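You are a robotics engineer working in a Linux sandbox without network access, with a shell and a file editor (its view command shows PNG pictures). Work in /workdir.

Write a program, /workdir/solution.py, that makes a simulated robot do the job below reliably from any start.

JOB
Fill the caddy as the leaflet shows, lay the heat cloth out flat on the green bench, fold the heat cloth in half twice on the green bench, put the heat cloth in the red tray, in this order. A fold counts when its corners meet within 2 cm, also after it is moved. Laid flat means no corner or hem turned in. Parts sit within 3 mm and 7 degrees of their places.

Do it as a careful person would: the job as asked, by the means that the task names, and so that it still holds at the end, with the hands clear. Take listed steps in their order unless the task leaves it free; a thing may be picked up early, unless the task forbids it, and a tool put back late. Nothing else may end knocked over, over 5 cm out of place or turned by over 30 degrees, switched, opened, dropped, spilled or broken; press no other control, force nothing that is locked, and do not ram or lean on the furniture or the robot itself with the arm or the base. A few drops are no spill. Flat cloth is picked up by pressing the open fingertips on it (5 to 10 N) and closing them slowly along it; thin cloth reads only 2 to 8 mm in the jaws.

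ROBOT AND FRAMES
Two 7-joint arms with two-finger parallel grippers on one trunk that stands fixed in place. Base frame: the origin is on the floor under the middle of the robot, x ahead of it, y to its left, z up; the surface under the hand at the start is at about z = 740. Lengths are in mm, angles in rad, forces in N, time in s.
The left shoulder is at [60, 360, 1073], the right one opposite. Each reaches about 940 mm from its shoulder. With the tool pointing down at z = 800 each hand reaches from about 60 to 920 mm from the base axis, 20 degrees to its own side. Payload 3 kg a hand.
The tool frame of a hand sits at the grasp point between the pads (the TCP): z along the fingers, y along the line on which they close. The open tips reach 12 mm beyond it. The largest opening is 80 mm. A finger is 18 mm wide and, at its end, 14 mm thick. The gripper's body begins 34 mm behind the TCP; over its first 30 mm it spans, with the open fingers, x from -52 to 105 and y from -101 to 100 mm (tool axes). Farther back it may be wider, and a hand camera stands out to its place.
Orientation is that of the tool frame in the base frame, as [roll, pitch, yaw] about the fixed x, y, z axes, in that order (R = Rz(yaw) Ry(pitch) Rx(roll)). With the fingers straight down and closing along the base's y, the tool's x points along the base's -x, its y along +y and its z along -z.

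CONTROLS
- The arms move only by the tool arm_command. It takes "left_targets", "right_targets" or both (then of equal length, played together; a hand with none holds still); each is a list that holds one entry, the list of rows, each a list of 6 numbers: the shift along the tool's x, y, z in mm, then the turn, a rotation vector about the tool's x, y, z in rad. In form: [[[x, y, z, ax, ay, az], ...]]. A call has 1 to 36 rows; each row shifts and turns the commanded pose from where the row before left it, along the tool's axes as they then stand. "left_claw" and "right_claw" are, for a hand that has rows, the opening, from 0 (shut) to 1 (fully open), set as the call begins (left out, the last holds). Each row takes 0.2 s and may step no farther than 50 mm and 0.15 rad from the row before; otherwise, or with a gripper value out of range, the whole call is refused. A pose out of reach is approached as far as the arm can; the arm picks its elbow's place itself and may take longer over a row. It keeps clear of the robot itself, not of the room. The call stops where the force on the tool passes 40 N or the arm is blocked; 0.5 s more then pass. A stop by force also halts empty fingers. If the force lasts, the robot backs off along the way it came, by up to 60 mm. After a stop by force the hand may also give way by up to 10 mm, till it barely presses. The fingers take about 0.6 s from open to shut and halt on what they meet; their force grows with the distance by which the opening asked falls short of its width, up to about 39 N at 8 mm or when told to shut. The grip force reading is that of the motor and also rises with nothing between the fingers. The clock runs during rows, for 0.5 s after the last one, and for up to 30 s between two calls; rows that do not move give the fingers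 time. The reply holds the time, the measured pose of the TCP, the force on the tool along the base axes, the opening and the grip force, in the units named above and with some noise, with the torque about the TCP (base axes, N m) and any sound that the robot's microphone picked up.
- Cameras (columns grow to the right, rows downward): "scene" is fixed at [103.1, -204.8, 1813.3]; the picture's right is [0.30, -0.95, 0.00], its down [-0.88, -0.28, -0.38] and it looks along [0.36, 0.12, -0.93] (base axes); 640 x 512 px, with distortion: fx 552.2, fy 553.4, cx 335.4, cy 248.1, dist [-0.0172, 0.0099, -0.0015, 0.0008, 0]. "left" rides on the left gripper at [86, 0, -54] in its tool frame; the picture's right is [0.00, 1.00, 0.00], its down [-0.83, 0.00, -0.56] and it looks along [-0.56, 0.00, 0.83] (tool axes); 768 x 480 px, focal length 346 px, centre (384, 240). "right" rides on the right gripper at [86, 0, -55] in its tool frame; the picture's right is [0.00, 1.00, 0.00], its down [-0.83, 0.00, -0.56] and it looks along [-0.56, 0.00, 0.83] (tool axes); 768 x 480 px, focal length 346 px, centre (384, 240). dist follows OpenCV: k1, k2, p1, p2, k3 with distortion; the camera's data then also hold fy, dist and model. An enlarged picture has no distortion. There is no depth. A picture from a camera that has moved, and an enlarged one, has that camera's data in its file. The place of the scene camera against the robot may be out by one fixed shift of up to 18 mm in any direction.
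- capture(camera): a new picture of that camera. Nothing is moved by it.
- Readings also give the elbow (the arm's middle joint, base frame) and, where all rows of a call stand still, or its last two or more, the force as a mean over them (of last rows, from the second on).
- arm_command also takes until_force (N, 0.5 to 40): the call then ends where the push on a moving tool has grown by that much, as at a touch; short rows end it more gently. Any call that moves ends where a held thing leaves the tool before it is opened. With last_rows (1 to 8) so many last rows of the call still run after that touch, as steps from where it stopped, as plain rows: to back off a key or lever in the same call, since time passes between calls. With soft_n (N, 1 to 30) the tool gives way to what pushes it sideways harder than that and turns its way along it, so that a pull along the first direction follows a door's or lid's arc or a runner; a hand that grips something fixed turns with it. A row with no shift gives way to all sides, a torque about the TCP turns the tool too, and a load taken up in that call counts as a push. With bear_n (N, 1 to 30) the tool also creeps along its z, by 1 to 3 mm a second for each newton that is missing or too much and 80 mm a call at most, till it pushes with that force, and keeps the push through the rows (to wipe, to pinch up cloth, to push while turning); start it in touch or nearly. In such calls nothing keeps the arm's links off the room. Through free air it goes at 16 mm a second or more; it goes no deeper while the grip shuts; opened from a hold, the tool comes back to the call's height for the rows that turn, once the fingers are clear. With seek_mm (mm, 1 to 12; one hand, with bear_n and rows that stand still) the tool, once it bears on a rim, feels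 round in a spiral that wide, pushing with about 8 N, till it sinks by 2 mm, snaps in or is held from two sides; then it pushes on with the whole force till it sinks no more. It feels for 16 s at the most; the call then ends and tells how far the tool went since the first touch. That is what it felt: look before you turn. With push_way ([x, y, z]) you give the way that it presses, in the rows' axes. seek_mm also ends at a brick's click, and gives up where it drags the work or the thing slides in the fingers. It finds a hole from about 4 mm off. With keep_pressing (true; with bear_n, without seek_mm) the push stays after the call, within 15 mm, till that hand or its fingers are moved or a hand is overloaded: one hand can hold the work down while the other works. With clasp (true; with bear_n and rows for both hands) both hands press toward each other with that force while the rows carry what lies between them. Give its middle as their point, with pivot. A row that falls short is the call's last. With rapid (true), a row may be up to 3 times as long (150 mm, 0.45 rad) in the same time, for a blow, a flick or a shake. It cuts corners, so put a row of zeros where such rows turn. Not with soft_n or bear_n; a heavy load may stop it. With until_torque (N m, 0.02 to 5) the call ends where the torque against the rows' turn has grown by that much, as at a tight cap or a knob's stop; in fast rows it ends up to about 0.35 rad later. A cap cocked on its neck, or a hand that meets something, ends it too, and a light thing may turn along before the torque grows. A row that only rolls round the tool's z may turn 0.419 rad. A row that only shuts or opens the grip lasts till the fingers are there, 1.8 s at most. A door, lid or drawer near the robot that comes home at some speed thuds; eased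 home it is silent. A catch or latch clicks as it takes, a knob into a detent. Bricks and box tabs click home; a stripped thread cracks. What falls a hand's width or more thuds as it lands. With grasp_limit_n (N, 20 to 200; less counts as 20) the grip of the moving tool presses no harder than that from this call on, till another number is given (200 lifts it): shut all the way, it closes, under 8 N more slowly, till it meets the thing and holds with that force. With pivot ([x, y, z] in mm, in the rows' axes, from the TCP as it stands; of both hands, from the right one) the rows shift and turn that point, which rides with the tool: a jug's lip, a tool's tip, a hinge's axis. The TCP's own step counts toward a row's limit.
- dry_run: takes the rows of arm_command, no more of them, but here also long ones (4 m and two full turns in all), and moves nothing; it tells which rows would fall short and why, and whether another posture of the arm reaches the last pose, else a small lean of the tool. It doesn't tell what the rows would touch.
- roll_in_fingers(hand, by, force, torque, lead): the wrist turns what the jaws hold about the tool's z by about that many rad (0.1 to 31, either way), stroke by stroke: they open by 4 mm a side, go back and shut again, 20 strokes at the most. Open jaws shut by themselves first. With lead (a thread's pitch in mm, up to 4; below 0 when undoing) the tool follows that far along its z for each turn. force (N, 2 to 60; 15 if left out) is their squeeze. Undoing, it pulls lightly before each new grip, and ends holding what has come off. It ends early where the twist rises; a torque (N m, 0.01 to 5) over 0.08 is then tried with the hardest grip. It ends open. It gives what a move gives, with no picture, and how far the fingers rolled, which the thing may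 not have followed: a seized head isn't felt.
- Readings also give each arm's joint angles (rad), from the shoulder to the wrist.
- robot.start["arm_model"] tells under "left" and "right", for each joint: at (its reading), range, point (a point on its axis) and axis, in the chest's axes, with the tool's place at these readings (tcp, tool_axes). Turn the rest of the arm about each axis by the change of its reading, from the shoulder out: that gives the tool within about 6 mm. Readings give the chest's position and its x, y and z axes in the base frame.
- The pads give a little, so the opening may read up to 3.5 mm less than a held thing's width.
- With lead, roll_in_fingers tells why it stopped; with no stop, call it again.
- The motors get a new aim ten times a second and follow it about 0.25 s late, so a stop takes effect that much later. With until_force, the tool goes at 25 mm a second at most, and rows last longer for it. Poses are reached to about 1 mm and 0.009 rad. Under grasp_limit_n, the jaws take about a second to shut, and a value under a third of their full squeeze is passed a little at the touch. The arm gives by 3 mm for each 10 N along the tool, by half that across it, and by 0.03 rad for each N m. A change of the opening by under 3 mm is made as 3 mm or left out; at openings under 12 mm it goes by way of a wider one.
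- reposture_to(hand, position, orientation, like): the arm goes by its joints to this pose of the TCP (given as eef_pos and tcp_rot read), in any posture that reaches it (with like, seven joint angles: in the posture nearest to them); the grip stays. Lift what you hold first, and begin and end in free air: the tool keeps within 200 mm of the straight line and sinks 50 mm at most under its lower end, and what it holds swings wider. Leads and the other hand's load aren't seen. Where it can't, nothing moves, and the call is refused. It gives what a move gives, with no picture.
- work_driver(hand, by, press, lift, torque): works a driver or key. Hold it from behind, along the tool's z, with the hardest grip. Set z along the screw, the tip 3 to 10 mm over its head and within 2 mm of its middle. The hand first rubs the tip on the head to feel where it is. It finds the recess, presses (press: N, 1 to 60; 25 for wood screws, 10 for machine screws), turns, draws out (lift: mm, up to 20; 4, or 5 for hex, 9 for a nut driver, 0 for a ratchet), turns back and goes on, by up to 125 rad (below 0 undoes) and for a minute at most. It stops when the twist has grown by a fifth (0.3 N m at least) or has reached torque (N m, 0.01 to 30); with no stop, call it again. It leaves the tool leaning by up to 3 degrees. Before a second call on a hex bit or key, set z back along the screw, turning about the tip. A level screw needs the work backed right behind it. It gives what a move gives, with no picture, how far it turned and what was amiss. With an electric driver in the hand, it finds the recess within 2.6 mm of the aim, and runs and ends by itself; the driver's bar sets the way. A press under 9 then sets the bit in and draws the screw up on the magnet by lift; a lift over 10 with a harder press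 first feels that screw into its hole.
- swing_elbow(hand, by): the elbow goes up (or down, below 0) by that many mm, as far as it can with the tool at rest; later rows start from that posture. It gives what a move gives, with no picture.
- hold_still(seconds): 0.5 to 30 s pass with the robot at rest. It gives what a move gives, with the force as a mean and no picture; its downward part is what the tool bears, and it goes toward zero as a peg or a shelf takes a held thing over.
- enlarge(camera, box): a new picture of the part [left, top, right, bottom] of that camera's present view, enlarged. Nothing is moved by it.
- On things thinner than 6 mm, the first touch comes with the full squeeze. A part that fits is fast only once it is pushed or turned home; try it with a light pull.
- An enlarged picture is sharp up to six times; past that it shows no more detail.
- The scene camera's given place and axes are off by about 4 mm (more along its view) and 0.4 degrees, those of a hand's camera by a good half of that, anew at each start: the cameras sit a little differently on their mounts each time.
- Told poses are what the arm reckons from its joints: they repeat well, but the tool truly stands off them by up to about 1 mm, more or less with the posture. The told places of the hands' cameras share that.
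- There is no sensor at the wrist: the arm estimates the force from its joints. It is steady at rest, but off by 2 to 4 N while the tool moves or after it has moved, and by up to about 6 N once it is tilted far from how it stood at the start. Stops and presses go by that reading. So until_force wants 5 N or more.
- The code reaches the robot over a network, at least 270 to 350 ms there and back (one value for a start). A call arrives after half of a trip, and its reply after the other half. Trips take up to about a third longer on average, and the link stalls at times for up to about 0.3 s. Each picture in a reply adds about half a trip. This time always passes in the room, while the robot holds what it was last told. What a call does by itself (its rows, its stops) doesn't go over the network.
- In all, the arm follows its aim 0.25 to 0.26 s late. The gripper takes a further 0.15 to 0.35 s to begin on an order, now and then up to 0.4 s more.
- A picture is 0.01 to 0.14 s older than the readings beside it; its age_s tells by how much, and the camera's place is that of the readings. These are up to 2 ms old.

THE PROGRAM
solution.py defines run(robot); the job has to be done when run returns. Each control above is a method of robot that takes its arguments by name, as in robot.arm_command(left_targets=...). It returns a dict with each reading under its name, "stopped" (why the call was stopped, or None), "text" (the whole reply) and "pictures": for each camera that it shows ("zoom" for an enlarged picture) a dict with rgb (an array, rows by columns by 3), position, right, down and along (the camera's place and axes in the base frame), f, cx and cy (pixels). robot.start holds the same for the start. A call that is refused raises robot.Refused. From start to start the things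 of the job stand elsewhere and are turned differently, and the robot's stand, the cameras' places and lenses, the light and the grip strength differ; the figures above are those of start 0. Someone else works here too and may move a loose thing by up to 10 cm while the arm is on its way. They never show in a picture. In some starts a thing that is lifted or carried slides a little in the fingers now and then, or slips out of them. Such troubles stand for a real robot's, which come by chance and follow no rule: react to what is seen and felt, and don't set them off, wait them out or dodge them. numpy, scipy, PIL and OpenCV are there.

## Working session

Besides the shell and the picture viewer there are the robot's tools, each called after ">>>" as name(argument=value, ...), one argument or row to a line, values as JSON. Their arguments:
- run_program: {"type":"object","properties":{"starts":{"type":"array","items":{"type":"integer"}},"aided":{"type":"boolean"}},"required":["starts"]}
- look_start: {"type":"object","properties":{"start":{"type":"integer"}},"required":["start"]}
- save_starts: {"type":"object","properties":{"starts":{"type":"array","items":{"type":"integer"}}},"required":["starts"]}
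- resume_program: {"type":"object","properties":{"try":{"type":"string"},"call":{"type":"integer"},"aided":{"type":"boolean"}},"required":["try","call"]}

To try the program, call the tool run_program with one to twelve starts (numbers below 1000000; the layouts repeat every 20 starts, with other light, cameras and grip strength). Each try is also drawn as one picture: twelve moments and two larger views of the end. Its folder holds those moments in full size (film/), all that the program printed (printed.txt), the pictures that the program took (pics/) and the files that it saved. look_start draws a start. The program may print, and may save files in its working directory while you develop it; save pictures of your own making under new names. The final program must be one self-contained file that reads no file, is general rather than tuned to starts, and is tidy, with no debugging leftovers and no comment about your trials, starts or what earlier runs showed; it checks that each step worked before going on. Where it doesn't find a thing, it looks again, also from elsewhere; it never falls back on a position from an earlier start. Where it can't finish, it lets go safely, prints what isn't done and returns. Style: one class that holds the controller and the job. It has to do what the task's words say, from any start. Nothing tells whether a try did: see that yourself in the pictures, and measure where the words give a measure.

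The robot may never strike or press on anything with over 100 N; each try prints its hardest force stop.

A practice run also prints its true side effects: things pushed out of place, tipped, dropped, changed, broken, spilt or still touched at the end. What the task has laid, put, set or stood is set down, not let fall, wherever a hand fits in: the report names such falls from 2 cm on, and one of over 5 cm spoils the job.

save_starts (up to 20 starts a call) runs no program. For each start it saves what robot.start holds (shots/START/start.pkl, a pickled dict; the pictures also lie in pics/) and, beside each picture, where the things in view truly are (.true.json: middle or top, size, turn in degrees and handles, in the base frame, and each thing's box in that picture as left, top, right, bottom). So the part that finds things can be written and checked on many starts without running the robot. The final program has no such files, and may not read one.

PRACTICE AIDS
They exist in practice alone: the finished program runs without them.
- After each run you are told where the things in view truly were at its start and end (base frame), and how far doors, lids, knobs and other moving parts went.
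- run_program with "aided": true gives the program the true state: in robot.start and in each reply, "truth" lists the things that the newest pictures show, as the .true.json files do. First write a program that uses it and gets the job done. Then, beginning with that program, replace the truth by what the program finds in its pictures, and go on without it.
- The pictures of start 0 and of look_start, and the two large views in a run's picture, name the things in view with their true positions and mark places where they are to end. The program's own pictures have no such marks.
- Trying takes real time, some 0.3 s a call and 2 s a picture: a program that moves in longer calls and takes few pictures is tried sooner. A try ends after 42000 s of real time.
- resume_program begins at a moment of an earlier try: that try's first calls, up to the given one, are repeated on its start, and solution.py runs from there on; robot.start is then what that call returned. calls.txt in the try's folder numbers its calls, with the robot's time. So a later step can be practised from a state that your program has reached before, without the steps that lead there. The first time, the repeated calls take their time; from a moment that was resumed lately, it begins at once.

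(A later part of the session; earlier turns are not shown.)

```bash
cd /workdir && cat src/60_cloth.py
```

```text
    # ------------------------------------------------------------ handling the cloth

    def free_room(self, cells):
        """How far places are from the things on the bench and from its edge."""
        return np.minimum(self.room_at(cells), -gap(self.bench, cells))

    def spot_cloth(self):
        """The rough place of the cloth, from wide views."""
        cells = grid((150, -700), (1000, 700), 5)
        views = [self.look_from(place, 1230) for place in ((520, 150), (520, -80))]
        for view, thing in product(views, self.things()):
            hide(view, thing)
        mask = largest(heap(views, cells) & (gap(self.bench, cells) < -10))
        return cells[mask].mean(0) if mask.any() else self.tray[:2]

    def see_tray(self):
        """Measure the tray's place again, with the right camera."""
        views = [self.look_from(self.tray[:2] + shift, 1230, hand='right') for shift in ((30, 250), (30, 0))]
        self.cameras['right'].cast = views[0].cast = views[1].cast = colour_cast(views)
        self.tray = find_tray(views, find_bench(views))

    def align_camera(self, hand):
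        """Correct the place of a hand's camera, by looking down at the bench both ways round."""
        place = (SHOULDERS[hand][:2] + (420, 0)) * (1, 0.45)
        yaw = bearing(place - SHOULDERS[hand][:2])
        views = [self.look_from(place, 1230, 34, yaw + turn, hand=hand) for turn in (90, -90)]
        shift = mounting_shift(views, grid(place - 300, place + 300, 1.5))
        self.note('aligned', hand, shift)
        self.cameras[hand].error[:2] += shift

    def see_cloth(self, place):
        """The cloth from three places above it. Follows it if it is not where it was expected."""
        for _ in range(4):
            hand, yaw = ('left', 70) if norm(place - self.tray[:2]) > 170 else ('right', -70)
            views = [self.look_from(place + turned(offset, yaw), 1230, pitch, yaw, at(place, BENCH), 255, hand)
                     for *offset, pitch in ((150, -115, 46), (150, 115, 46), (20, 0, 34))]
            for view, thing in product(views, self.things()):
                hide(view, thing)
            cells = grid(place - 260, place + 260, 1.25)
            cloth = find_cloth(views, cells, gap(self.bench, cells) < -3)
            self.note('cloth', cloth and (cloth.centre, cloth.share))
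            if cloth is None:
                place = self.spot_cloth()
                continue
            cloth.views = views
            middle = (cloth.outline.min(0) + cloth.outline.max(0)) / 2
            if norm(middle - place) < 20 or norm(cloth.outline - place).max() < 250:
                break
            place = middle
        if cloth is None:
            raise Unfinished('the cloth was not found')
        return cloth

    def has_cloth(self, hand):
        return 0.9 < self.width(hand) < 13

    def approach(self, plans):
        """Bring the open hands over the pinches of the first plan that the arms can follow, and give it."""
        for hand in SHOULDERS:
            self.park(hand)
        for plan in plans:
            paths = {hand: self.way(hand, self.pose(hand), raised(pose, 880), 960) for hand, pose in plan.poses.items()}
            onward = getattr(plan, 'paths', plan.poses)
            if self.can_follow({hand: np.vstack([paths[hand], pose, onward[hand]]) for hand, pose in plan.poses.items()}):
                if self.move(paths, opening={hand: pinch.opening for hand, pinch in plan.pinches.items()}, rest=1):
                    return plan
                for hand in SHOULDERS:
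                    self.park(hand)
        return None

    def touch(self, poses, heights):
        """Lower hands over the cloth's heights to their poses on the bench, the last bit slowly."""
        def above(rises):
            return {hand: [pose + (0, 0, rise, 0, 0, 0) for rise in rises(hand)] for hand, pose in poses.items()}

        if not self.move(above(lambda hand: [8 + heights[hand]]), step=15):
            return False
        self.move(above(lambda hand: [4, 2.8, 1.8, 0.8, 0, -0.6, -1.2]), step=4, until_force=25)
        return True

    def pinch(self, poses, heights, force=7):
        """Raise a ridge of cloth between the pressed fingertips, ease off and shut them on it.

        Gives the hands that then hold it.
        """
        if not self.touch(poses, heights):
            return []
        self.grip(poses, None, rows=3, bear_n=force)
        pressed = {hand: self.pose(hand) for hand in poses}
        self.grip(poses, np.clip(0.42 * min(map(self.width, poses)), 14, 17), rows=2, bear_n=force)
        rise = 2.0 if self.readings['stopped'] else 2 + 0.3 * force  # a stop takes the give out of the arms
        self.move({hand: pose + (0, 0, rise, 0, 0, 0) for hand, pose in pressed.items()}, step=4, rest=2)
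        for _ in range(2):
            self.grip(poses, 0, rows=2)
            self.note('pinch', [(h, self.pose(h)[2].round(1), self.width(h), self.readings[h + '_finger_force']) for h in pressed])
            if min(self.readings[hand + '_finger_force'] for hand in poses) > 10:
                break
        return [hand for hand in poses if self.has_cloth(hand)]

    def undo_pinch(self, poses, opening):
        """Open the fingers and lift them a little. A ridge that they held is drawn flat again."""
        holding = {hand: pose for hand, pose in poses.items() if self.has_cloth(hand)}
        if holding:
            self.grip(holding, 14, rows=2)
            self.touch(holding, dict.fromkeys(holding, 0))
            self.grip(holding, None, rows=3, bear_n=7)
            self.grip(holding, opening, rows=2, bear_n=7)
        self.move({hand: self.pose(hand) + (0, 0, 20, 0, 0, 0) for hand in poses}, step=6)
        self.grip(poses, opening, rows=3)

    def take_cloth(self, cloth, plan):
        """Make the pinches of a plan; where one misses, try a wider one further in. Gives the hands that hold."""
        poses = plan.poses
        heights = {hand: 0.6 * height_near(cloth, pose[:2], 25) for hand, pose in poses.items()}
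        self.note('kinds', {hand: pinch.kind for hand, pinch in plan.pinches.items()})
        hands = self.pinch(poses, heights)
        missed = {hand: pose for hand, pose in poses.items() if hand not in hands}
        if missed:
            self.undo_pinch(missed, 50)
            self.note('kinds', {hand: 'retry' for hand in missed})
            again = {hand: bench_pose(hand, pose[:2] + unit(cloth.centre - pose[:2]) * 22, pose[3], 0, 50, self.obstacles())[0] for hand, pose in missed.items()}
            if all(pose is not None for pose in again.values()):
                hands += self.pinch(again, heights)
        return hands

    def release(self, hands, opening=36):
        """Let go of the cloth and rise from it slowly."""
        self.grip(hands, opening, rows=2)
        self.rise(hands)

    def rise(self, hands):
        self.move({hand: [self.pose(hand) + (0, 0, 15, 0, 0, 0)] for hand in hands}, step=5)
        self.move({hand: [raised(self.pose(hand), 900)] for hand in hands}, step=22)

    def line(self):
        """The middle between the hands, the direction square to the line that joins them, and their distance."""
        left, right = self.pose('left'), self.pose('right')
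        return (left + right)[:2] / 2, bearing(left - right) - 90, norm((left - right)[:2])

    def swing(self, stations, **options):
        """Lead both hands, facing each other, through stations (x, y, height, direction, distance)."""
        middle, angle, span = self.line()
        stations = np.vstack([np.r_[middle, self.pose('left')[2], angle, span], stations])
        paths = {hand: [] for hand in SHOULDERS}
        for index, (start, end) in enumerate(zip(stations, stations[1:])):
            count = int(max(norm(end[:3] - start[:3]) / 90, abs(end[3] - start[3]) / 15)) + 1
            for share in np.arange(1, count + 1) / count:
                for hand, pose in facing(start + (end - start) * share).items():
                    if index == 0:
                        pose[3:] += (1 - share) * (self.pose(hand) - facing(start)[hand])[3:]
                    paths[hand].append(pose)
        return self.move(paths, **options)

    def lay_with_both(self, way, flip):
        """Lift the cloth by two points, stretch it, and lay it on the work square along a way (1 or -1)."""
        middle, angle, span = self.line()
        span = min(span, max(span - 20, 150))
        if not self.move({hand: raised(self.pose(hand), max(860, self.pose(hand)[2])) for hand in SHOULDERS}, step=22):
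            return
        x, y, turn = self.square
        self.swing([(*(middle + (x, y)) / 2, 1050, angle, span), (x, y, HANG, turn, span)], rest=1)
        self.note('hanging', self.line(), [(self.width(h), self.force(h)) for h in SHOULDERS])
        if not all(map(self.has_cloth, SHOULDERS)):
            return
        loose = self.swing([(x, y, HANG, turn, CLOTH - 2 * INSET + 8)], step=2.5, until_force=6)
        span = self.line()[2] - (0 if loose else 12)
        self.note('taut', span, [(self.width(h), self.force(h)) for h in SHOULDERS])
        if not all(map(self.has_cloth, SHOULDERS)):
            return
        ahead = heading(turn) * way
        hem = across(ahead) * np.linspace(-CLOTH / 2, CLOTH / 2, 11)[:, None]
        for reach in range(125 if flip else 147, 0, -12):
            end = self.square[:2] + ahead * reach
            run = next((run for run in range(380, 330, -10) if self.room_at(end - ahead * run + hem).min() > 5), 330)
            paths = {hand: laying_path(hand, pose[:2], pose[3], -ahead * run, 1075, self.obstacles())
                     for hand, pose in facing((*end, HANG, turn, span)).items()}
            if all(path is not None for path in paths.values()):
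                self.note('lay', way, reach, run)
                if self.swing([(*(end - ahead * run), HANG - 15, turn, span)], step=30):
                    self.lay(paths)
                return

    def lay(self, paths):
        """Let the hanging cloth come to rest at the start of the paths, lay it down along them, and let go."""
        if (self.move({hand: path[0] for hand, path in paths.items()}, step=30, rest=3)
                and self.move({hand: path[1:-1] for hand, path in paths.items()})):
            self.move({hand: path[-1] for hand, path in paths.items()}, step=10)
            self.note('laid', [self.width(h) for h in paths])
            self.release(list(paths))

    def lay_with_one(self, hand):
        """Lift the cloth by one point and lay it along a diagonal of the work square."""
        self.park(OTHER[hand])
        side, now = 1 if hand == 'left' else -1, self.pose(hand)
        paths = (laying_path(hand, self.square[:2] + heading(angle) * reach, angle, -400 * heading(angle), 1200, self.obstacles())
                 for reach in range(190, 0, -15) for angle in self.square[2] + side * np.array([45, -45]))
        path = next((path for path in paths if path is not None), None)
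        if path is None:
            raise Unfinished('there is no room to lay the cloth out')
        self.move({hand: raised(now, max(860, now[2]))}, step=22)
        self.move({hand: [air_pose(hand, (now[:2] + self.square[:2]) / 2, 1100, now[3]),
                          air_pose(hand, self.square[:2], 1200, path[0, 3])]})
        self.lay({hand: path})

    def put_cloth_down(self):
        """If the cloth is still held, lay it out with one hand."""
        holding = list(filter(self.has_cloth, SHOULDERS))
        if holding:
            self.grip(holding[1:] or [OTHER[holding[0]]], 50, rows=2)
            self.lay_with_one(holding[0])

    def rub(self, cloth, spots, way, pinned):
        """Lead shut fingertips along a track over the cloth."""
        plan = self.approach(rubbing_plans(cloth, spots, way, pinned, self.obstacles()))
        if plan is None:
            return
        self.show(cloth, plan, 'rub')
        if self.touch(plan.poses, dict.fromkeys(plan.poses, 4)):
            self.move({plan.hand: plan.track}, step=6)
        self.rise(plan.poses)
        self.note('rubbed', self.truth())
        return plan

    def relay(self, cloth, tips, flip):
        """Take the cloth by some of its tips and lay it out, turned over if asked. False if a pinch missed."""
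        for tip in tips:
            tip.likeness *= 0.5 ** sum(norm(tip.place - spot) < 45 for spot in self.missed)
        plan = self.approach(spreading_plans(cloth, tips, self.obstacles()))
        if plan is None:
            raise Unfinished('the cloth is out of reach')
        flip = flip or any(pinch.kind == 'upper' for pinch in plan.pinches.values())
        self.show(cloth, plan, ('FLIP ' if flip else '') + ' '.join(p.kind[:2] for h, p in sorted(plan.pinches.items())))
        hands = self.take_cloth(cloth, plan)
        if len(hands) < len(plan.poses) and len(self.missed) < 4:
            self.missed += [pinch.place for hand, pinch in plan.pinches.items() if hand not in hands]
            self.release(list(plan.poses))
            return False
        self.missed = []
        if len(hands) == 2:
            middle, angle, _ = self.line()
            self.lay_with_both(1 if ((middle - cloth.centre) @ heading(angle) > 0) != flip else -1, flip)
        self.put_cloth_down()
        return True

    def unfold(self, cloth, outward):
        """Open a fold that went wrong, by the top layer's corners that lie in a direction."""
        tips = [tip for tip in find_tips(cloth) if (tip.place - cloth.centre) @ heading(outward) > 55]
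        for tip in tips:
            tip.doubled = True
        if tips:
            self.make_room()
            self.relay(cloth, tips, True)

    def spread_cloth(self, rounds=30):
        """Lay the cloth out and rub it smooth till it lies flat.

        What rubbing does not open is a pleat, which hanging draws out, or is turned in underneath.
        For that the cloth is laid the other side up.
        """
        def tries(flaw):
            return sum(norm(flaw.place - old.place) < 30 and flaw.way @ old.way > 0.5
                       and max(flaw.lack, flaw.height) > 0.7 * max(old.lack, old.height) for old in rubbed)

        place, rubbed, hung = self.spot_cloth(), [], False
        for _ in range(rounds):
            cloth = self.see_cloth(place)
            place, flaws = cloth.centre, find_flaws(cloth)
            self.note('flaws', [(f.place.round(), round(f.lack), round(f.height), round(f.thickness), 'T' * bool(f.tent), tries(f)) for f in flaws])
            nearly = cloth.share > 0.8 and all(flaw.lack < 75 for flaw in flaws)
            flaw = min(flaws, key=tries, default=None)
            if nearly and flaw and tries(flaw) < 2 and len(rubbed) < 10:
                self.rub(cloth, smoothing(flaw, tries(flaw)), flaw.way, pinned=True)
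                rubbed.append(flaw)
            elif nearly and all(flaw.lack < 13 and flaw.height < 20 for flaw in flaws):
                self.show(cloth, None, 'FLAT')
                return cloth
            else:
                flip = nearly and (hung or max(flaws, key=lambda flaw: flaw.lack).height < 12)
                if self.relay(cloth, find_tips(cloth), flip):
                    place, rubbed, hung = self.square[:2], [], nearly and not flip
        raise Unfinished('the cloth could not be laid flat')
```

```bash
cd /workdir && cat src/70_fold.py
```

```text
    # ------------------------------------------------------------ folding the cloth

    def lay_folded(self, paths):
        """Lift the cloth, let it come to rest, and lay it down. False if it was lost or the way was barred."""
        for first, last, step, rest in ((None, -6, 15, 0), (-6, -4, 25, 4), (-4, -2, 35, 0), (-2, None, 18, 0)):
            arrived = self.move({hand: path[first:last] for hand, path in paths.items()}, step=step, rest=rest)
            self.note('folding', [self.width(h) for h in paths], self.truth())
            if last and not (arrived and all(map(self.has_cloth, paths))):
                self.put_cloth_down()
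                return False
        return True

    def halve(self, cloth):
        """Make the first fold: lift the cloth by its middle line and lay the hanging halves down together.

        Gives the pose at which it was laid, which points at the crease, and the direction along the
        crease in which the upper layer has its sharper corner. None if it failed.
        """
        hands, corners = list(SHOULDERS), fit_quadrangle(cloth.outline)
        plan = self.approach(halving_plans(corners, self.free_room, self.obstacles()))
        self.show(cloth, plan, 'HALVE')
        if plan is None:
            self.relay(cloth, find_tips(cloth), False)
            return None
        place, paths = plan.place, plan.paths
        diagonal = turned(max(corners[:2] - corners[2:], key=norm), plan.turn - place[2])
        self.note('halve to', place, diagonal)
        self.pinch(plan.poses, dict.fromkeys(hands, 4))
        for force in (10, 8):
            missed = {hand: pose for hand, pose in plan.poses.items() if not self.has_cloth(hand)}
            if missed:
                self.undo_pinch(missed, 40)
                self.pinch(missed, dict.fromkeys(missed, 4), force)
        if not all(map(self.has_cloth, hands)):
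            self.undo_pinch(plan.poses, 40)
            self.rise(hands)
            return None
        if not self.lay_folded({hand: path[:7] for hand, path in paths.items()}):
            return None
        self.grip(hands, 30, rows=2)
        self.move({hand: path[7] for hand, path in paths.items()}, step=5)
        self.grip(hands, 0, rows=2)
        self.move({hand: path[8:] for hand, path in paths.items()}, step=3, rest=2)
        self.note('ironed', [(self.pose(h)[2].round(1), self.force(h)) for h in hands], self.truth())
        self.rise(hands)
        return place, place[2] - 90 * np.sign(diagonal.prod())

    def quarter(self, cloth, crease, lead):
        """Make the second fold, with one hand at the first crease, where a pinch takes both layers.

        It ends beside the tray's own place and points at it. Gives the plan, or None if it failed.
        """
        def room_at(cells):
            return np.minimum(self.free_room(cells), gap(box(self.tray_home, (-115, -115), (115, 115)), cells))

        middle, inward = side_toward(fit_quadrangle(cloth.outline), crease)
        lead = bearing(across(inward) * np.sign(across(inward) @ heading(lead)))
        area = np.vstack([turned(ring(CLOTH / 4, 24, square=True)[0], 45), (0, 0), (-160, 0), (-190, 0)])
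        places = resting_places(room_at, area, self.tray_home[2] - np.array([75, 60, 90, 45, 105, 30, 120]),
                                placed((80, 285), self.tray_home))
        plan = self.approach(quartering_plans(middle, inward, lead, places, self.obstacles()))
        self.show(cloth, plan, 'QUARTER')
        if plan is None:
            return None
        hand, = plan.poses
        self.note('quarter to', plan.place, 'lead', lead, hand, plan.poses[hand], plan.paths[hand][-1])
        for nearer, force in ((0, 7), (4, 9), (7, 7)):
            poses = {hand: plan.poses[hand] - np.r_[inward * nearer, 0, 0, 0, 0]}
            if self.pinch(poses, {hand: 10}, force) and 3.0 < self.width(hand) < 6.5:
                break
            self.undo_pinch(poses, 42)
        else:
            self.rise([hand])
            return None
        if not self.lay_folded({hand: plan.paths[hand][:8]}):
            return None
        self.move({hand: plan.paths[hand][8:]}, step=4, rest=3)
        self.release([hand], 18)
        self.note('quartered', self.truth())
        return plan

    def press_crease(self, cloth, angle, twist):
        """Roll the loop at the second crease outward and flat, which draws the upper corners onto the lower."""
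        middle, inward = side_toward(fit_quadrangle(cloth.outline), angle + twist)
        along = across(inward) * -np.sign(across(inward) @ heading(angle))
        stations = [(-22, 27), (-20, 21), (-14, 14), (-9, 8), (-6, 5), (-5, 3.5), (-4, 2.4), (-4, 2.4), (-4, 2.4), (-4, 27)]
        spots = np.vstack([track(middle + along * offset, -inward, stations) for offset in (8, 38, 66)])
        self.rub(cloth, spots, -inward, pinned=False)

    def is_folded(self, cloth, length, slack):
        """Whether the cloth is a neat rectangle of half its width and a length, with some slack for loose creases."""
        corners, tips, _ = find_corners(cloth)
        sides = np.sort(norm(np.roll(corners, -1, 0) - corners))
        self.note('FOLDED', length, sides, norm(tips - corners), [height_near(cloth, t - w * 8, 8, 50) for t, w in zip(tips, _)], self.truth())
        self.show(cloth, None, f'{sides.round()}')
        excess = sides - np.repeat((CLOTH / 2, length), 2)
        return excess.min() > -12 and excess.max() < slack and norm(tips - corners).max() < 16

    def stow(self, cloth, angle, twist):
        """Take the folded cloth by the fin at its closed corner, and draw it over the rim into the tray."""
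        corners = fit_quadrangle(cloth.outline)
        corner, outward = corners[(corners @ heading(angle)).argmax()], -side_toward(corners, angle + twist)[1]
        angle = bearing(outward) - twist
        foot = corner - heading(angle - twist) * 19 - outward * 14
        self.note('fin', foot, 'corner', corner, 'angle', angle)
        plans = []
        for turn in range(-450, 451, 180):
            grip = tool_pose(foot, BENCH + 17.5, bearing(outward) + turn)
            path = stowing_path(grip, angle, self.tray)
            plans.append(Record(poses={'right': grip + np.r_[outward * 12, -1.5, 0, 0, 0]}, paths={'right': path}, grip=grip,
                                pinches={'right': Record(place=foot, along=bearing(outward) + 90, opening=36)},
                                cost=strain('right', path).max() + 0.3 * np.abs(path[:, 3] - 45).max()))
        plan = self.approach(sorted(plans, key=lambda plan: plan.cost)[:2])
        self.show(cloth, plan, 'STOW')
        if plan is None:
            return False
        pose, path = plan.poses['right'], plan.paths['right']
        if self.move({'right': pose + (0, 0, 25, 0, 0, 0)}, step=20) and self.move({'right': pose}, step=5, rest=2):
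            for opening, back in ((24, 5), (13, 10)):
                self.move({'right': pose - np.r_[outward * back, 0, 0, 0, 0]}, step=3, opening=opening, rest=1)
            self.move({'right': plan.grip}, step=3, rest=1)
            self.grip(['right'], 0, rows=2)
            self.note('fin held', self.width('right'), self.truth())
        drawn = (self.has_cloth('right') and self.width('right') > 3.1 and self.move({'right': path[:-1]}, step=16)
                 and self.has_cloth('right') and self.move({'right': path[-1]}, step=6, rest=1))
        self.note('drawn', drawn, self.width('right'), self.truth(), path[-1])
        self.release(['right'], 18)
        return drawn

    def slide_tray(self, goal):
        """Push the tray sideways to a place, by its left wall, with the open fingers."""
        shift = turned(goal[:2] - self.tray[:2], -self.tray[2])[1]
        if abs(shift) < 15:
            return
        way = np.sign(shift)
        start, end, clear = (tool_pose(placed((0, 113 - 11 * way + y), self.tray), BENCH + 26, self.tray[2] + 90)
                             for y in (-20 * way, shift, shift - 8 * way))
        self.park('left')
        self.reach('right', raised(start, 830), 950, 70)
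        if self.move({'right': start}, step=5, until_force=10):
            self.move({'right': [end, clear]}, step=8)
        self.rise(['right'])
        self.see_tray()
        self.note('tray', self.tray, goal)

    def make_room(self):
        """Choose where to spread the cloth; if the bench is crowded, slide the tray aside for a while."""
        if work_square(self.free_room, self.obstacles())[1] < 32:
            self.slide_tray(placed((0, -90), self.tray_home))
        self.square, room = work_square(self.free_room, self.obstacles())
        self.note('square', self.square, room, self.tray)

    def fold_and_stow(self, cloth):
        """Fold the flat cloth twice and put it in the tray. False as soon as a step has gone wrong."""
        halved = self.halve(cloth)
        if halved is None:
            return False
        place, lead = halved
        cloth = self.see_cloth(place[:2])
        plan = self.is_folded(cloth, CLOTH, 18) and self.quarter(cloth, place[2], lead)
        if not plan:
            cloth = self.see_cloth(place[:2])
            self.unfold(cloth, place[2] + 180)
            return False
        place, angle = plan.place[:2], plan.place[2]
        self.slide_tray(self.tray_home)
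        cloth = self.see_cloth(place)
        if self.is_folded(cloth, CLOTH / 2, 32):
            self.press_crease(cloth, angle, plan.twist)
            cloth = self.see_cloth(place)
        if not self.is_folded(cloth, CLOTH / 2, 25):
            self.unfold(cloth, angle + 180)
            return False
        if not self.stow(cloth, angle, plan.twist):
            return False
        self.see_tray()
        cloth = self.see_cloth(self.tray[:2])
        return self.is_folded(cloth, CLOTH / 2, 25) and np.abs(turned(cloth.outline - self.tray[:2], -self.tray[2])).max() < 118

    def tidy_cloth(self):
        """Spread the cloth, fold it twice and put it in the tray. After a mishap, spread it anew."""
        self.see_tray()
        for hand in SHOULDERS:
            self.align_camera(hand)
        self.see_tray()
        self.tray_home = self.tray
        for attempt in range(5):
            self.note('ATTEMPT', attempt)
            self.make_room()
            cloth = self.spread_cloth(24)
            save_state(self)
            if self.fold_and_stow(cloth):
                return
        raise Unfinished('the cloth is not folded and in the tray')

    def clear_hands(self):
        """Set down whatever is still held, bring the tray back to its place, and take the hands away."""
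        if self.square is not None:
            self.put_cloth_down()
            self.slide_tray(self.tray_home)
        for hand in SHOULDERS:
            self.park(hand)
```

View /workdir/v/m.png

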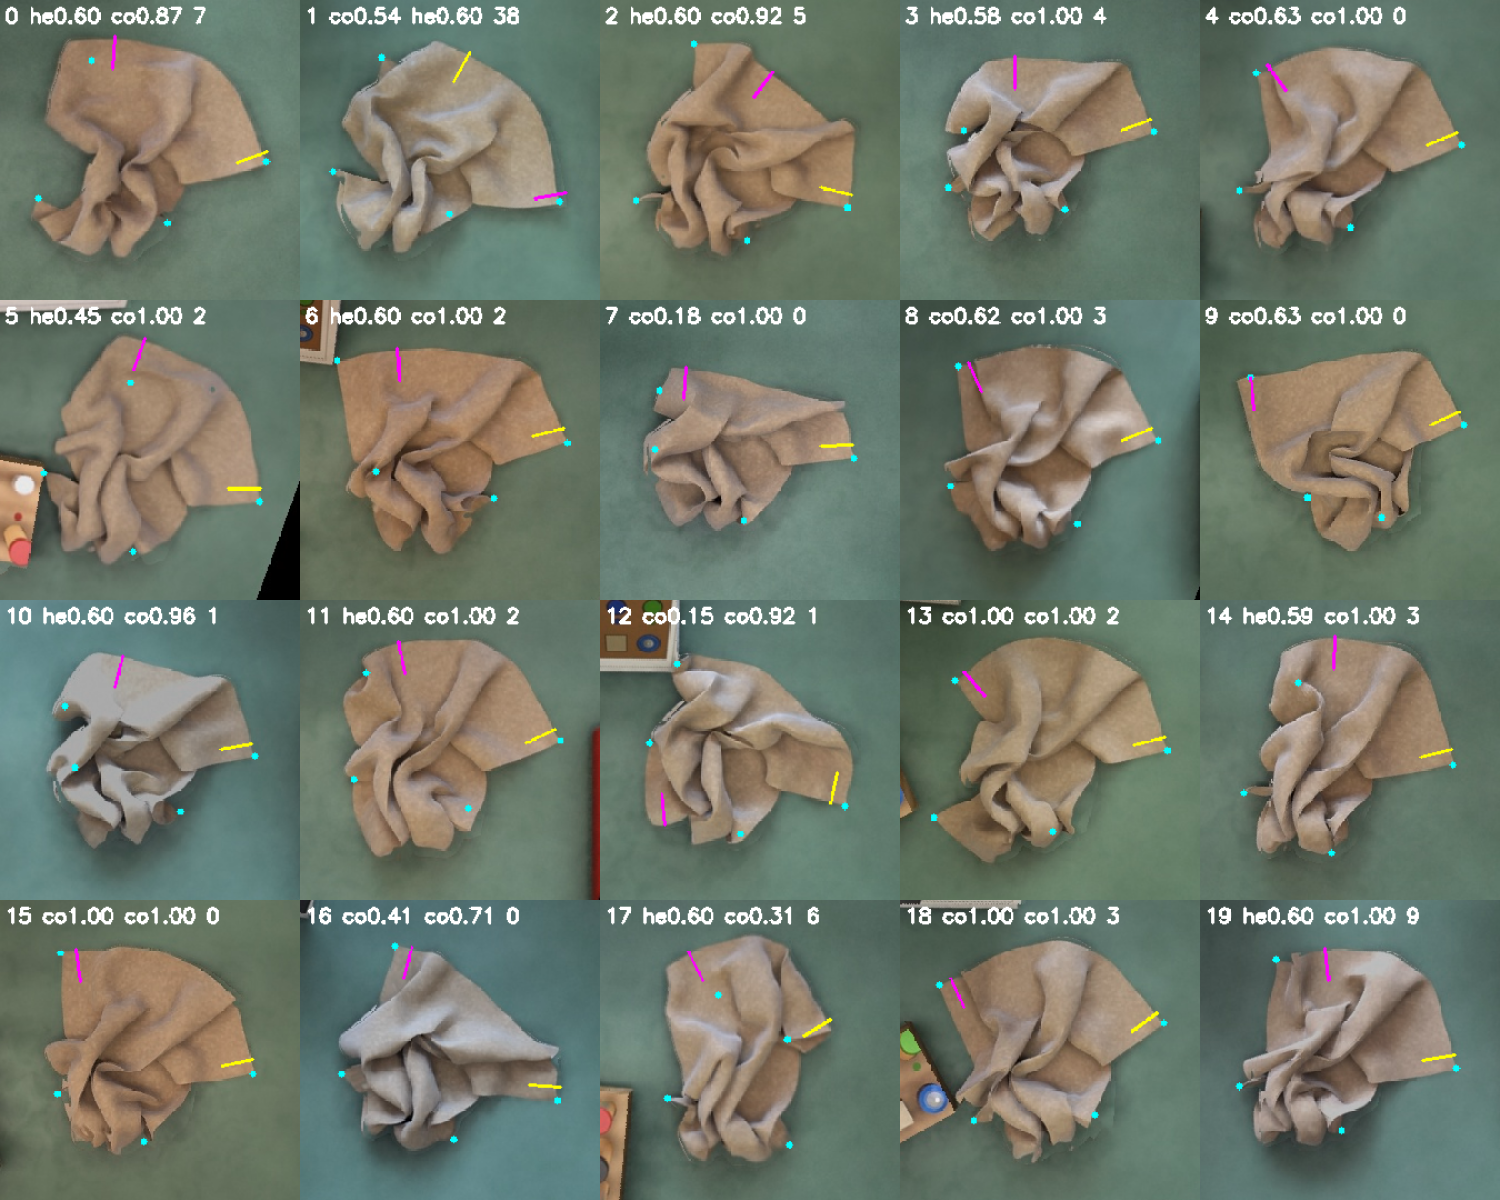

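```bash
cd /workdir && cat src/20_hand.py src/40_control.py
```

```text
# ---------------------------------------------------------------- the hand and its ways
# A tool pose is (x, y, z, yaw, pitch, roll). With all angles zero the fingers point down, close
# along y, and the camera is on the robot's side. Pitch leans the wrist away from the camera.

DOWN = Rotation.from_euler('y', 180, degrees=True)
SHOULDERS = {'left': np.array([60.0, 360.0, 1073.0]), 'right': np.array([60.0, -360.0, 1073.0])}
OTHER = {'left': 'right', 'right': 'left'}
WRIST_REACH = (292.0, 768.0)
OUTWARD = {'left': -90.0, 'right': 90.0}  # yaws at which the hands face each other, cameras outward
LEAFLET_TOP = BENCH + 265
CARRY = HOLE_FLOOR + TUBE.height + 28  # height at which the foot of a part clears all others


def orientation(poses):
    return Rotation.from_euler('ZYX', np.asarray(poses, float)[..., 3:], degrees=True) * DOWN


def tool_pose(place, height, yaw=0.0, pitch=0.0, roll=0.0):
    return np.array([place[0], place[1], height, yaw, pitch, roll], float)


def raised(poses, height):
    poses = np.array(poses, float)
    poses[..., 2] = height
    return poses


def pose_with(point, place, pose):
    """The pose, shifted so that a point of the tool's frame comes to a place."""
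    return np.r_[place - orientation(pose).apply(point), pose[3:]]


def rows_between(poses):
    """The rows of a command that leads through the poses."""
    turns = orientation(poses)
    back = turns[:-1].inv()
    return np.hstack([back.apply(np.diff(poses[:, :3], axis=0)), (back * turns[1:]).as_rotvec()]).tolist()


def wrist_offset(hand, poses):
    """From the shoulder to the wrist."""
    return poses[..., :3] - 210 * orientation(poses).apply(UP) - SHOULDERS[hand]


def strain(hand, poses):
    """How far poses go beyond the arm's easy range, in mm of reach or degrees of twist."""
    offset = wrist_offset(hand, poses)
    twist = (poses[..., 3] - bearing(offset.T)) * (1 if hand == 'left' else -1)
    return np.max([WRIST_REACH[0] - norm(offset), norm(offset) - WRIST_REACH[1], -200 - twist, twist - 110], 0)


def within_reach(hand, poses):
    """The poses, shifted toward or away from the shoulder as far as the arm needs it."""
    offset = wrist_offset(hand, poses)
    low, high = (np.sqrt(np.maximum(limit ** 2 - offset[:, 2] ** 2, 0)) for limit in WRIST_REACH)
    level = norm(offset[:, :2])
    poses = poses.copy()
    poses[:, :2] += unit(offset[:, :2]) * (np.clip(level, low, high) - level)[:, None]
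    return poses


def clearance(poses, opening, points, closing=False):
    """For each pose, how near the hand comes to any of the points; negative where it covers one."""
    half, inner = opening / 2, -1e3 if closing else opening / 2
    boxes = np.array([  # spans along the tool's x, sideways from its middle, and behind the TCP
        (-9, 9, inner, half + 14, -12, 6), (-9, 9, inner, half + 17, 6, 12), (-9, 9, inner, half + 21, 12, 17),
        (-10, 10, inner, half + 26, 17, 35), (-21, 21, -1e3, 101, 34, 100), (-27, 27, -1e3, 101, 55, 100),
        (-52, 0, -1e3, 17, 44, 100), (0, 80, -1e3, 17, 69, 100), (75, 106, -1e3, 16, 49, 100),
        (-58, 58, -1e3, 58, 100, 280)], np.float32)
    poses = np.atleast_2d(poses)
    nearest = np.full(len(poses), 60.0)
    for index, (pose, axes) in enumerate(zip(poses, orientation(poses).as_matrix())):
        local = ((points - pose[:3]) @ axes * (1, 1, -1)).astype(np.float32)
        local[:, 1] = np.abs(local[:, 1])
        local = local[(np.abs(local[:, :2]).max(1) < 150) & (local[:, 2] > -50), None]
        if len(local):
            outside = np.maximum(boxes[:, ::2] - local, local - boxes[:, 1::2])
            nearest[index] = (norm(np.maximum(outside, 0)) + np.minimum(outside.max(-1), 0)).min()
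    return nearest


def part_points(name, pose, foot=BENCH):
    """Points on the surface of an upright part."""
    part = PARTS[name]
    rim = placed(ring(part.radius, 16, part.square)[0], pose)
    top = part.height if name in TUBE_COLOURS else part.band[1]
    layers = [at(rim, foot + height) for height in np.arange(top, 20, -9)]
    return np.vstack(layers + [at([pose] * 3, foot + np.linspace(top, part.height, 3))])


def caddy_points(pose):
    return at(placed(grid((-85, -55), (86, 56), 10).reshape(-1, 2), pose), CADDY_TOP)


def leaflet_points(pose):
    points = grid((0, -216), (193, 217), 12).reshape(-1, 2)
    heights = np.interp(points[:, 0], (0, 136, 160, 193), (BENCH + 15, LEAFLET_TOP, LEAFLET_TOP, BENCH + 15))
    return at(placed(points, pose), heights)


def tray_points(pose):
    return at(placed(ring(115, 80, square=True)[0], pose), BENCH + 30)


def grip_options(name, pose, height, pitch, shift, opening, points):
    """The tool poses within reach that hold a standing part, with the room that each leaves."""
    yaws = pose[2] + np.arange(-450, 451, 90 if PARTS[name].square else 5)
    poses = np.column_stack([at(pose[:2] + heading(yaws) * shift, height), yaws, 0 * yaws + pitch, 0 * yaws])
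    strains = np.maximum(strain('left', poses), strain('left', poses + (0, 0, 70, 0, 0, 0)))
    poses, strains = poses[strains < 0], strains[strains < 0]
    room = clearance(poses, opening, points[norm(points[:, :2] - pose[:2]) < 230]) if len(poses) else strains
    return poses, room, 0.02 * np.maximum(strains + 30, 0)


def plan_transfers(name, start, goal, floor, points):
    """Ways to take a part from one pose to another, best first.

    The hand keeps its lean, so that the part stays upright. A deep grip holds best; where neighbours
    leave no room for it, it is higher or off centre, or ends a little above the floor of the hole.
    """
    part = PARTS[name]
    shifts, drops = ((0, -4, 4), (0, 6, 12, 16) if floor > BENCH else (0,)) if part.square else ((0,), (0,))
    plans = []
    for grip, pitch, shift, drop in product(part.grips, range(-30, 31, 10), shifts, drops):
        base = 0.15 * (grip - part.grips[0]) + max(0.04 * pitch, -0.08 * pitch) + 0.2 * abs(shift) + 0.13 * drop
        if len(plans) >= 8 and base > sorted(plan.cost for plan in plans)[7]:
            continue
        picks, pick_room, pick_cost = grip_options(name, start, BENCH + grip, pitch, shift,
                                                   2 * part.radius + 14, points)
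        places, room, cost = grip_options(name, goal, floor + drop + grip, pitch, shift, 2 * part.radius + 3, points)
        pick_cost = pick_cost + 0.06 * np.maximum(12 - pick_room, 0) ** 2 + 1e3 * (pick_room < 2)
        cost = cost + 0.25 * np.maximum(3 - room, 0) ** 2 + 1e3 * (room < -4)
        costs = base + pick_cost[:, None] + cost + 0.003 * np.abs(picks[:, 3:4] - places[:, 3])
        if costs.size and costs.min() < 1e3:
            pick, place = np.unravel_index(costs.argmin(), costs.shape)
            plans.append(Record(pick=picks[pick], place=places[place], shift=shift, drop=drop, cost=costs.min(),
                                room=(pick_room[pick], room[place]), carry=CARRY + grip))
    return sorted(plans, key=lambda plan: plan.cost)[:8]


def plan_rightings(name, pose, points):
    """Ways to grip a part that lies, best first, each with the pitch at which the hand sets it down.

    A hand that leans far enough can stand the part up; the arm does that best with a lean to its side.
    Otherwise it only takes the part to a better place.
    """
    part = PARTS[name]
    middle, plans = part.band[1] / 2, []
    for turn, pitch, share in product(range(-540, 541, 180), (-27, -14, 0, 15, 30, 50), (0.45, 0.6, 0.75)):
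        place = placed((2 * middle * share - middle, 0), pose)
        pick = tool_pose(place, BENCH + 17 - 2 * (pitch == 0), pose[2] + turn, pitch)
        upright = pitch == (-27 if turn % 360 else 50) and 2 * middle * share > 36
        askew = abs(pick[3] - bearing(place - SHOULDERS['left'][:2]) + 60)
        if strain('left', raised([pick] * 2, (pick[2], 960))).max() > 0 or (abs(pitch) > 20 and askew > 80):
            continue
        room = clearance(pick, 2 * part.radius + 16, points)[0]
        if room > 2:
            foot = at(placed((-middle, 0), pose), BENCH + part.radius) if upright else at(place, BENCH)
            plans.append(Record(pick=pick, foot=foot, upright=upright,
                                pitch=pitch + upright * (90 if turn % 360 else -90),
                                cost=0.1 * abs(2 * middle * share - 65) + 0.02 * askew - min(room, 12) - 8 * upright))
    return sorted(plans, key=lambda plan: plan.cost)[:8]


class Unfinished(Exception):
    """A step of the job could not be done."""


class Job:
    """The controller of both arms, and the job that it does with them."""

    def __init__(self, robot):
        self.robot = robot
        self.readings = robot.hold_still(seconds=0.5)
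        self.cameras = {hand: self.camera_on(hand) for hand in SHOULDERS}
        self.parking = {'left': tool_pose((400, 330), 1080, -40), 'right': tool_pose((400, -350), 1080, 20)}
        self.bench = self.leaflet = self.tray = self.tray_home = self.caddy = self.covered = self.square = None
        self.loose = []    # parts that stand on the bench
        self.seated = []   # parts that stand in the caddy
        self.failures = []  # poses of parts, and of the tool, at which a part could not be taken
        self.missed = []   # places at which a pinch caught no cloth

    # ------------------------------------------------------------ moving

    def pose(self, hand):
        """The tool's pose, with its yaw counted on through the turns that the wrist has made."""
        turn = Rotation.from_euler('xyz', self.readings[hand + '_tcp_rot']) * DOWN.inv()
        pose = np.r_[self.readings[hand + '_eef_pos'], turn.as_euler('ZYX', degrees=True)]
        twist = np.degrees(self.readings[hand + '_joint angles'][6]) * (1 if hand == 'left' else -1)
        rough = bearing(wrist_offset(hand, pose)) + twist
        pose[3] = rough + wrap(pose[3] - rough)
        return pose

    def width(self, hand):
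        return self.readings[hand + '_gripper_width']

    def force(self, hand):
        return np.array(self.readings[hand + '_wrist_force'])

    def steps(self, paths, step):
        """The hands' common way through their paths, as poses by row and hand. All end together."""
        ways = [np.vstack([self.pose(hand), path]) for hand, path in paths.items()]
        corners = np.stack([np.pad(way, ((max(map(len, ways)) - len(way), 0), (0, 0)), 'edge') for way in ways], 1)
        poses = [corners[0]]
        for start, end in zip(corners, corners[1:]):
            turn = (orientation(start).inv() * orientation(start + (end - start) / 100)).magnitude() * 100
            count = max(norm(end[:, :3] - start[:, :3]).max() / step, turn.max() / 0.14, 0.5)
            poses.extend(np.linspace(start, end, int(np.ceil(count)) + 1)[1:])
        return np.array(poses)

    def move(self, paths, step=48.0, opening=None, rest=0, **options):
        """Lead each hand through its pose or list of poses. False if stopped or left short."""
        poses = self.steps(paths, step)
        poses = np.concatenate([poses] + [poses[-1:]] * rest)
        for first in range(0, len(poses) - 1, 36):
            command = dict(options)
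            for index, hand in enumerate(paths):
                command[hand + '_targets'] = [rows_between(poses[first:first + 37, index])]
                if opening is not None:
                    command[hand + '_claw'] = (opening[hand] if isinstance(opening, dict) else opening) / 80
            self.readings = self.robot.arm_command(**command)
            goals = poses[first:first + 37][-1]
            missed = max(norm(self.pose(hand)[:3] - goal[:3]) for hand, goal in zip(paths, goals))
            if self.readings['stopped'] or missed > 12:
                return False
        return True

    def grip(self, hands, opening, rows=1, **options):
        """Set the opening of hands that stand still, or with None keep it."""
        for hand in hands:
            options[hand + '_targets'] = [[[0.0] * 6] * rows]
            if opening is not None:
                options[hand + '_claw'] = opening / 80
        self.readings = self.robot.arm_command(**options)

    def can_follow(self, paths):
        """Whether the arms can go along these paths from where they are."""
        poses = self.steps(paths, 48.0)
        poses = poses[np.unique(np.linspace(0, len(poses) - 1, 37).astype(int))]
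        rows = {hand + '_targets': [rows_between(poses[:, index])] for index, hand in enumerate(paths)}
        try:
            return 'every row is in reach' in self.robot.dry_run(**rows)['text']
        except self.robot.Refused:
            return False

    def way(self, hand, start, goal, height):
        """Poses that lead up to a height at least, across within reach, and down to a goal."""
        def slow_climb(pose, top):  # among the things on the bench the rows are short
            return [raised(pose, level) for level in np.arange(pose[2] + 22, min(top - 10, 930), 22)]

        ends = raised([start, goal], 0)
        ends[:, 2] = np.maximum([start[2], goal[2]], height)
        count = 2 + int(max(norm(ends[1, :3] - ends[0, :3]) / 44, np.abs(ends[1, 3:] - ends[0, 3:]).sum() / 7.8))
        level = within_reach(hand, np.linspace(*ends, count))
        if self.leaflet is not None and height < LEAFLET_TOP + 40:
            if clearance(level, 60, leaflet_points(self.leaflet)).min() < 15:
                return self.way(hand, start, goal, height + 30)
        return np.vstack(slow_climb(start, ends[0, 2]) + [level] + slow_climb(goal, ends[1, 2])[::-1] + [goal])

    def travel(self, hand, goal, height, opening=None):
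        """Go to a pose over the top of things, and come to rest there."""
        return self.move({hand: self.way(hand, self.pose(hand), goal, height)}, opening=opening, rest=1)

    def reach(self, hand, goal, height, opening=None):
        """Travel with an empty hand; where the arm jams, give it its usual posture and try again."""
        if not self.travel(hand, goal, height, opening):
            self.reset_posture(hand)
            if not self.travel(hand, goal, height, opening):
                raise Unfinished(f'the {hand} hand cannot get to {np.round(goal[:3])}')

    def reset_posture(self, hand):
        self.move({hand: within_reach(hand, raised([self.pose(hand)], max(self.pose(hand)[2], 1090)))})
        home = tool_pose(SHOULDERS[hand] + (400, 0, 0), 1120)
        with suppress(self.robot.Refused):
            self.readings = self.robot.reposture_to(
                hand=hand, position=home[:3].tolist(), orientation=orientation(home).as_euler('xyz').tolist(),
                like=[0.1, 0.0, 0.1, 2.2, 0.0, 1.0, 0.2])

    # ------------------------------------------------------------ looking

    def tool(self, hand):
        return self.pose(hand)[:3], orientation(self.pose(hand))

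    def camera_on(self, hand):
        """How a hand's camera sits on its tool."""
        view = make_view(self.robot.capture(camera=hand)['pictures'][hand], self.tool(hand), self.width(hand))
        tcp, turn = self.tool(hand)
        return Record(offset=turn.inv().apply(view.position - tcp), axes=turn.inv().as_matrix() @ view.axes,
                      focal=view.focal, centre=view.centre, size=np.array(view.rgb.shape[1::-1]),
                      error=np.zeros(6), cast=None)

    def look(self, hand, target=None, half=0.0):
        """A view of a hand's camera: all of it, or enlarged to a half width around a target."""
        camera, (tcp, turn) = self.cameras[hand], self.tool(hand)
        if target is None:
            picture = self.robot.capture(camera=hand)['pictures'][hand]
        else:
            local = (turn.inv().apply(target - tcp) - camera.offset) @ camera.axes
            size = np.minimum(camera.size * half * camera.focal / local[2] / camera.size[1], camera.size / 2)
            middle = np.clip(camera.centre + camera.focal * local[:2] / local[2], size, camera.size - size)
            frame = np.r_[middle - size, middle + size].round().astype(int).tolist()
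            picture = self.robot.enlarge(camera=hand, box=frame)['pictures']['zoom']
        view = make_view(picture, (tcp, turn), self.width(hand))
        view.cast = camera.cast
        mount(view, camera.error)
        return view

    def look_from(self, place, height, pitch=34.0, yaw=0.0, target=None, half=0.0, hand='left'):
        """A view with a hand's camera at a place; a pitch of 34 makes it look straight down."""
        self.park(OTHER[hand])
        pose = pose_with(self.cameras[hand].offset, at(place, height), tool_pose(place, 0, yaw, pitch))
        self.reach(hand, within_reach(hand, pose[None])[0], min(pose[2], 1060), opening=80)
        return self.look(hand, target, half)

    def park(self, hand):
        """Take a hand out of the way; first straight away from the other one, if that is near."""
        pose, away = self.pose(hand), self.pose(hand)[:3] - self.pose(OTHER[hand])[:3]
        if norm(pose[:3] - self.parking[hand][:3]) > 20:
            if norm(away) < 230:
                aside = pose + np.r_[unit(away[:2]) * 100, 0, 0.4 * (OUTWARD[hand] - pose[3]), 0, 0]
                self.travel(hand, raised(aside, max(pose[2], 930)), 930)
            self.reach(hand, self.parking[hand], 1000, opening=80)

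    def things(self, but=None):
        """Points on each thing that rises high above the bench."""
        return ([caddy_points(self.caddy), leaflet_points(self.leaflet)]
                + [part_points(part.name, part.pose) for part in self.loose if part is not but]
                + [part_points(part.name, self.hole_pose(part.hole), HOLE_FLOOR) for part in self.seated])

    def obstacles(self, but=None):
        return np.vstack(self.things(but) + [tray_points(self.tray)])
```

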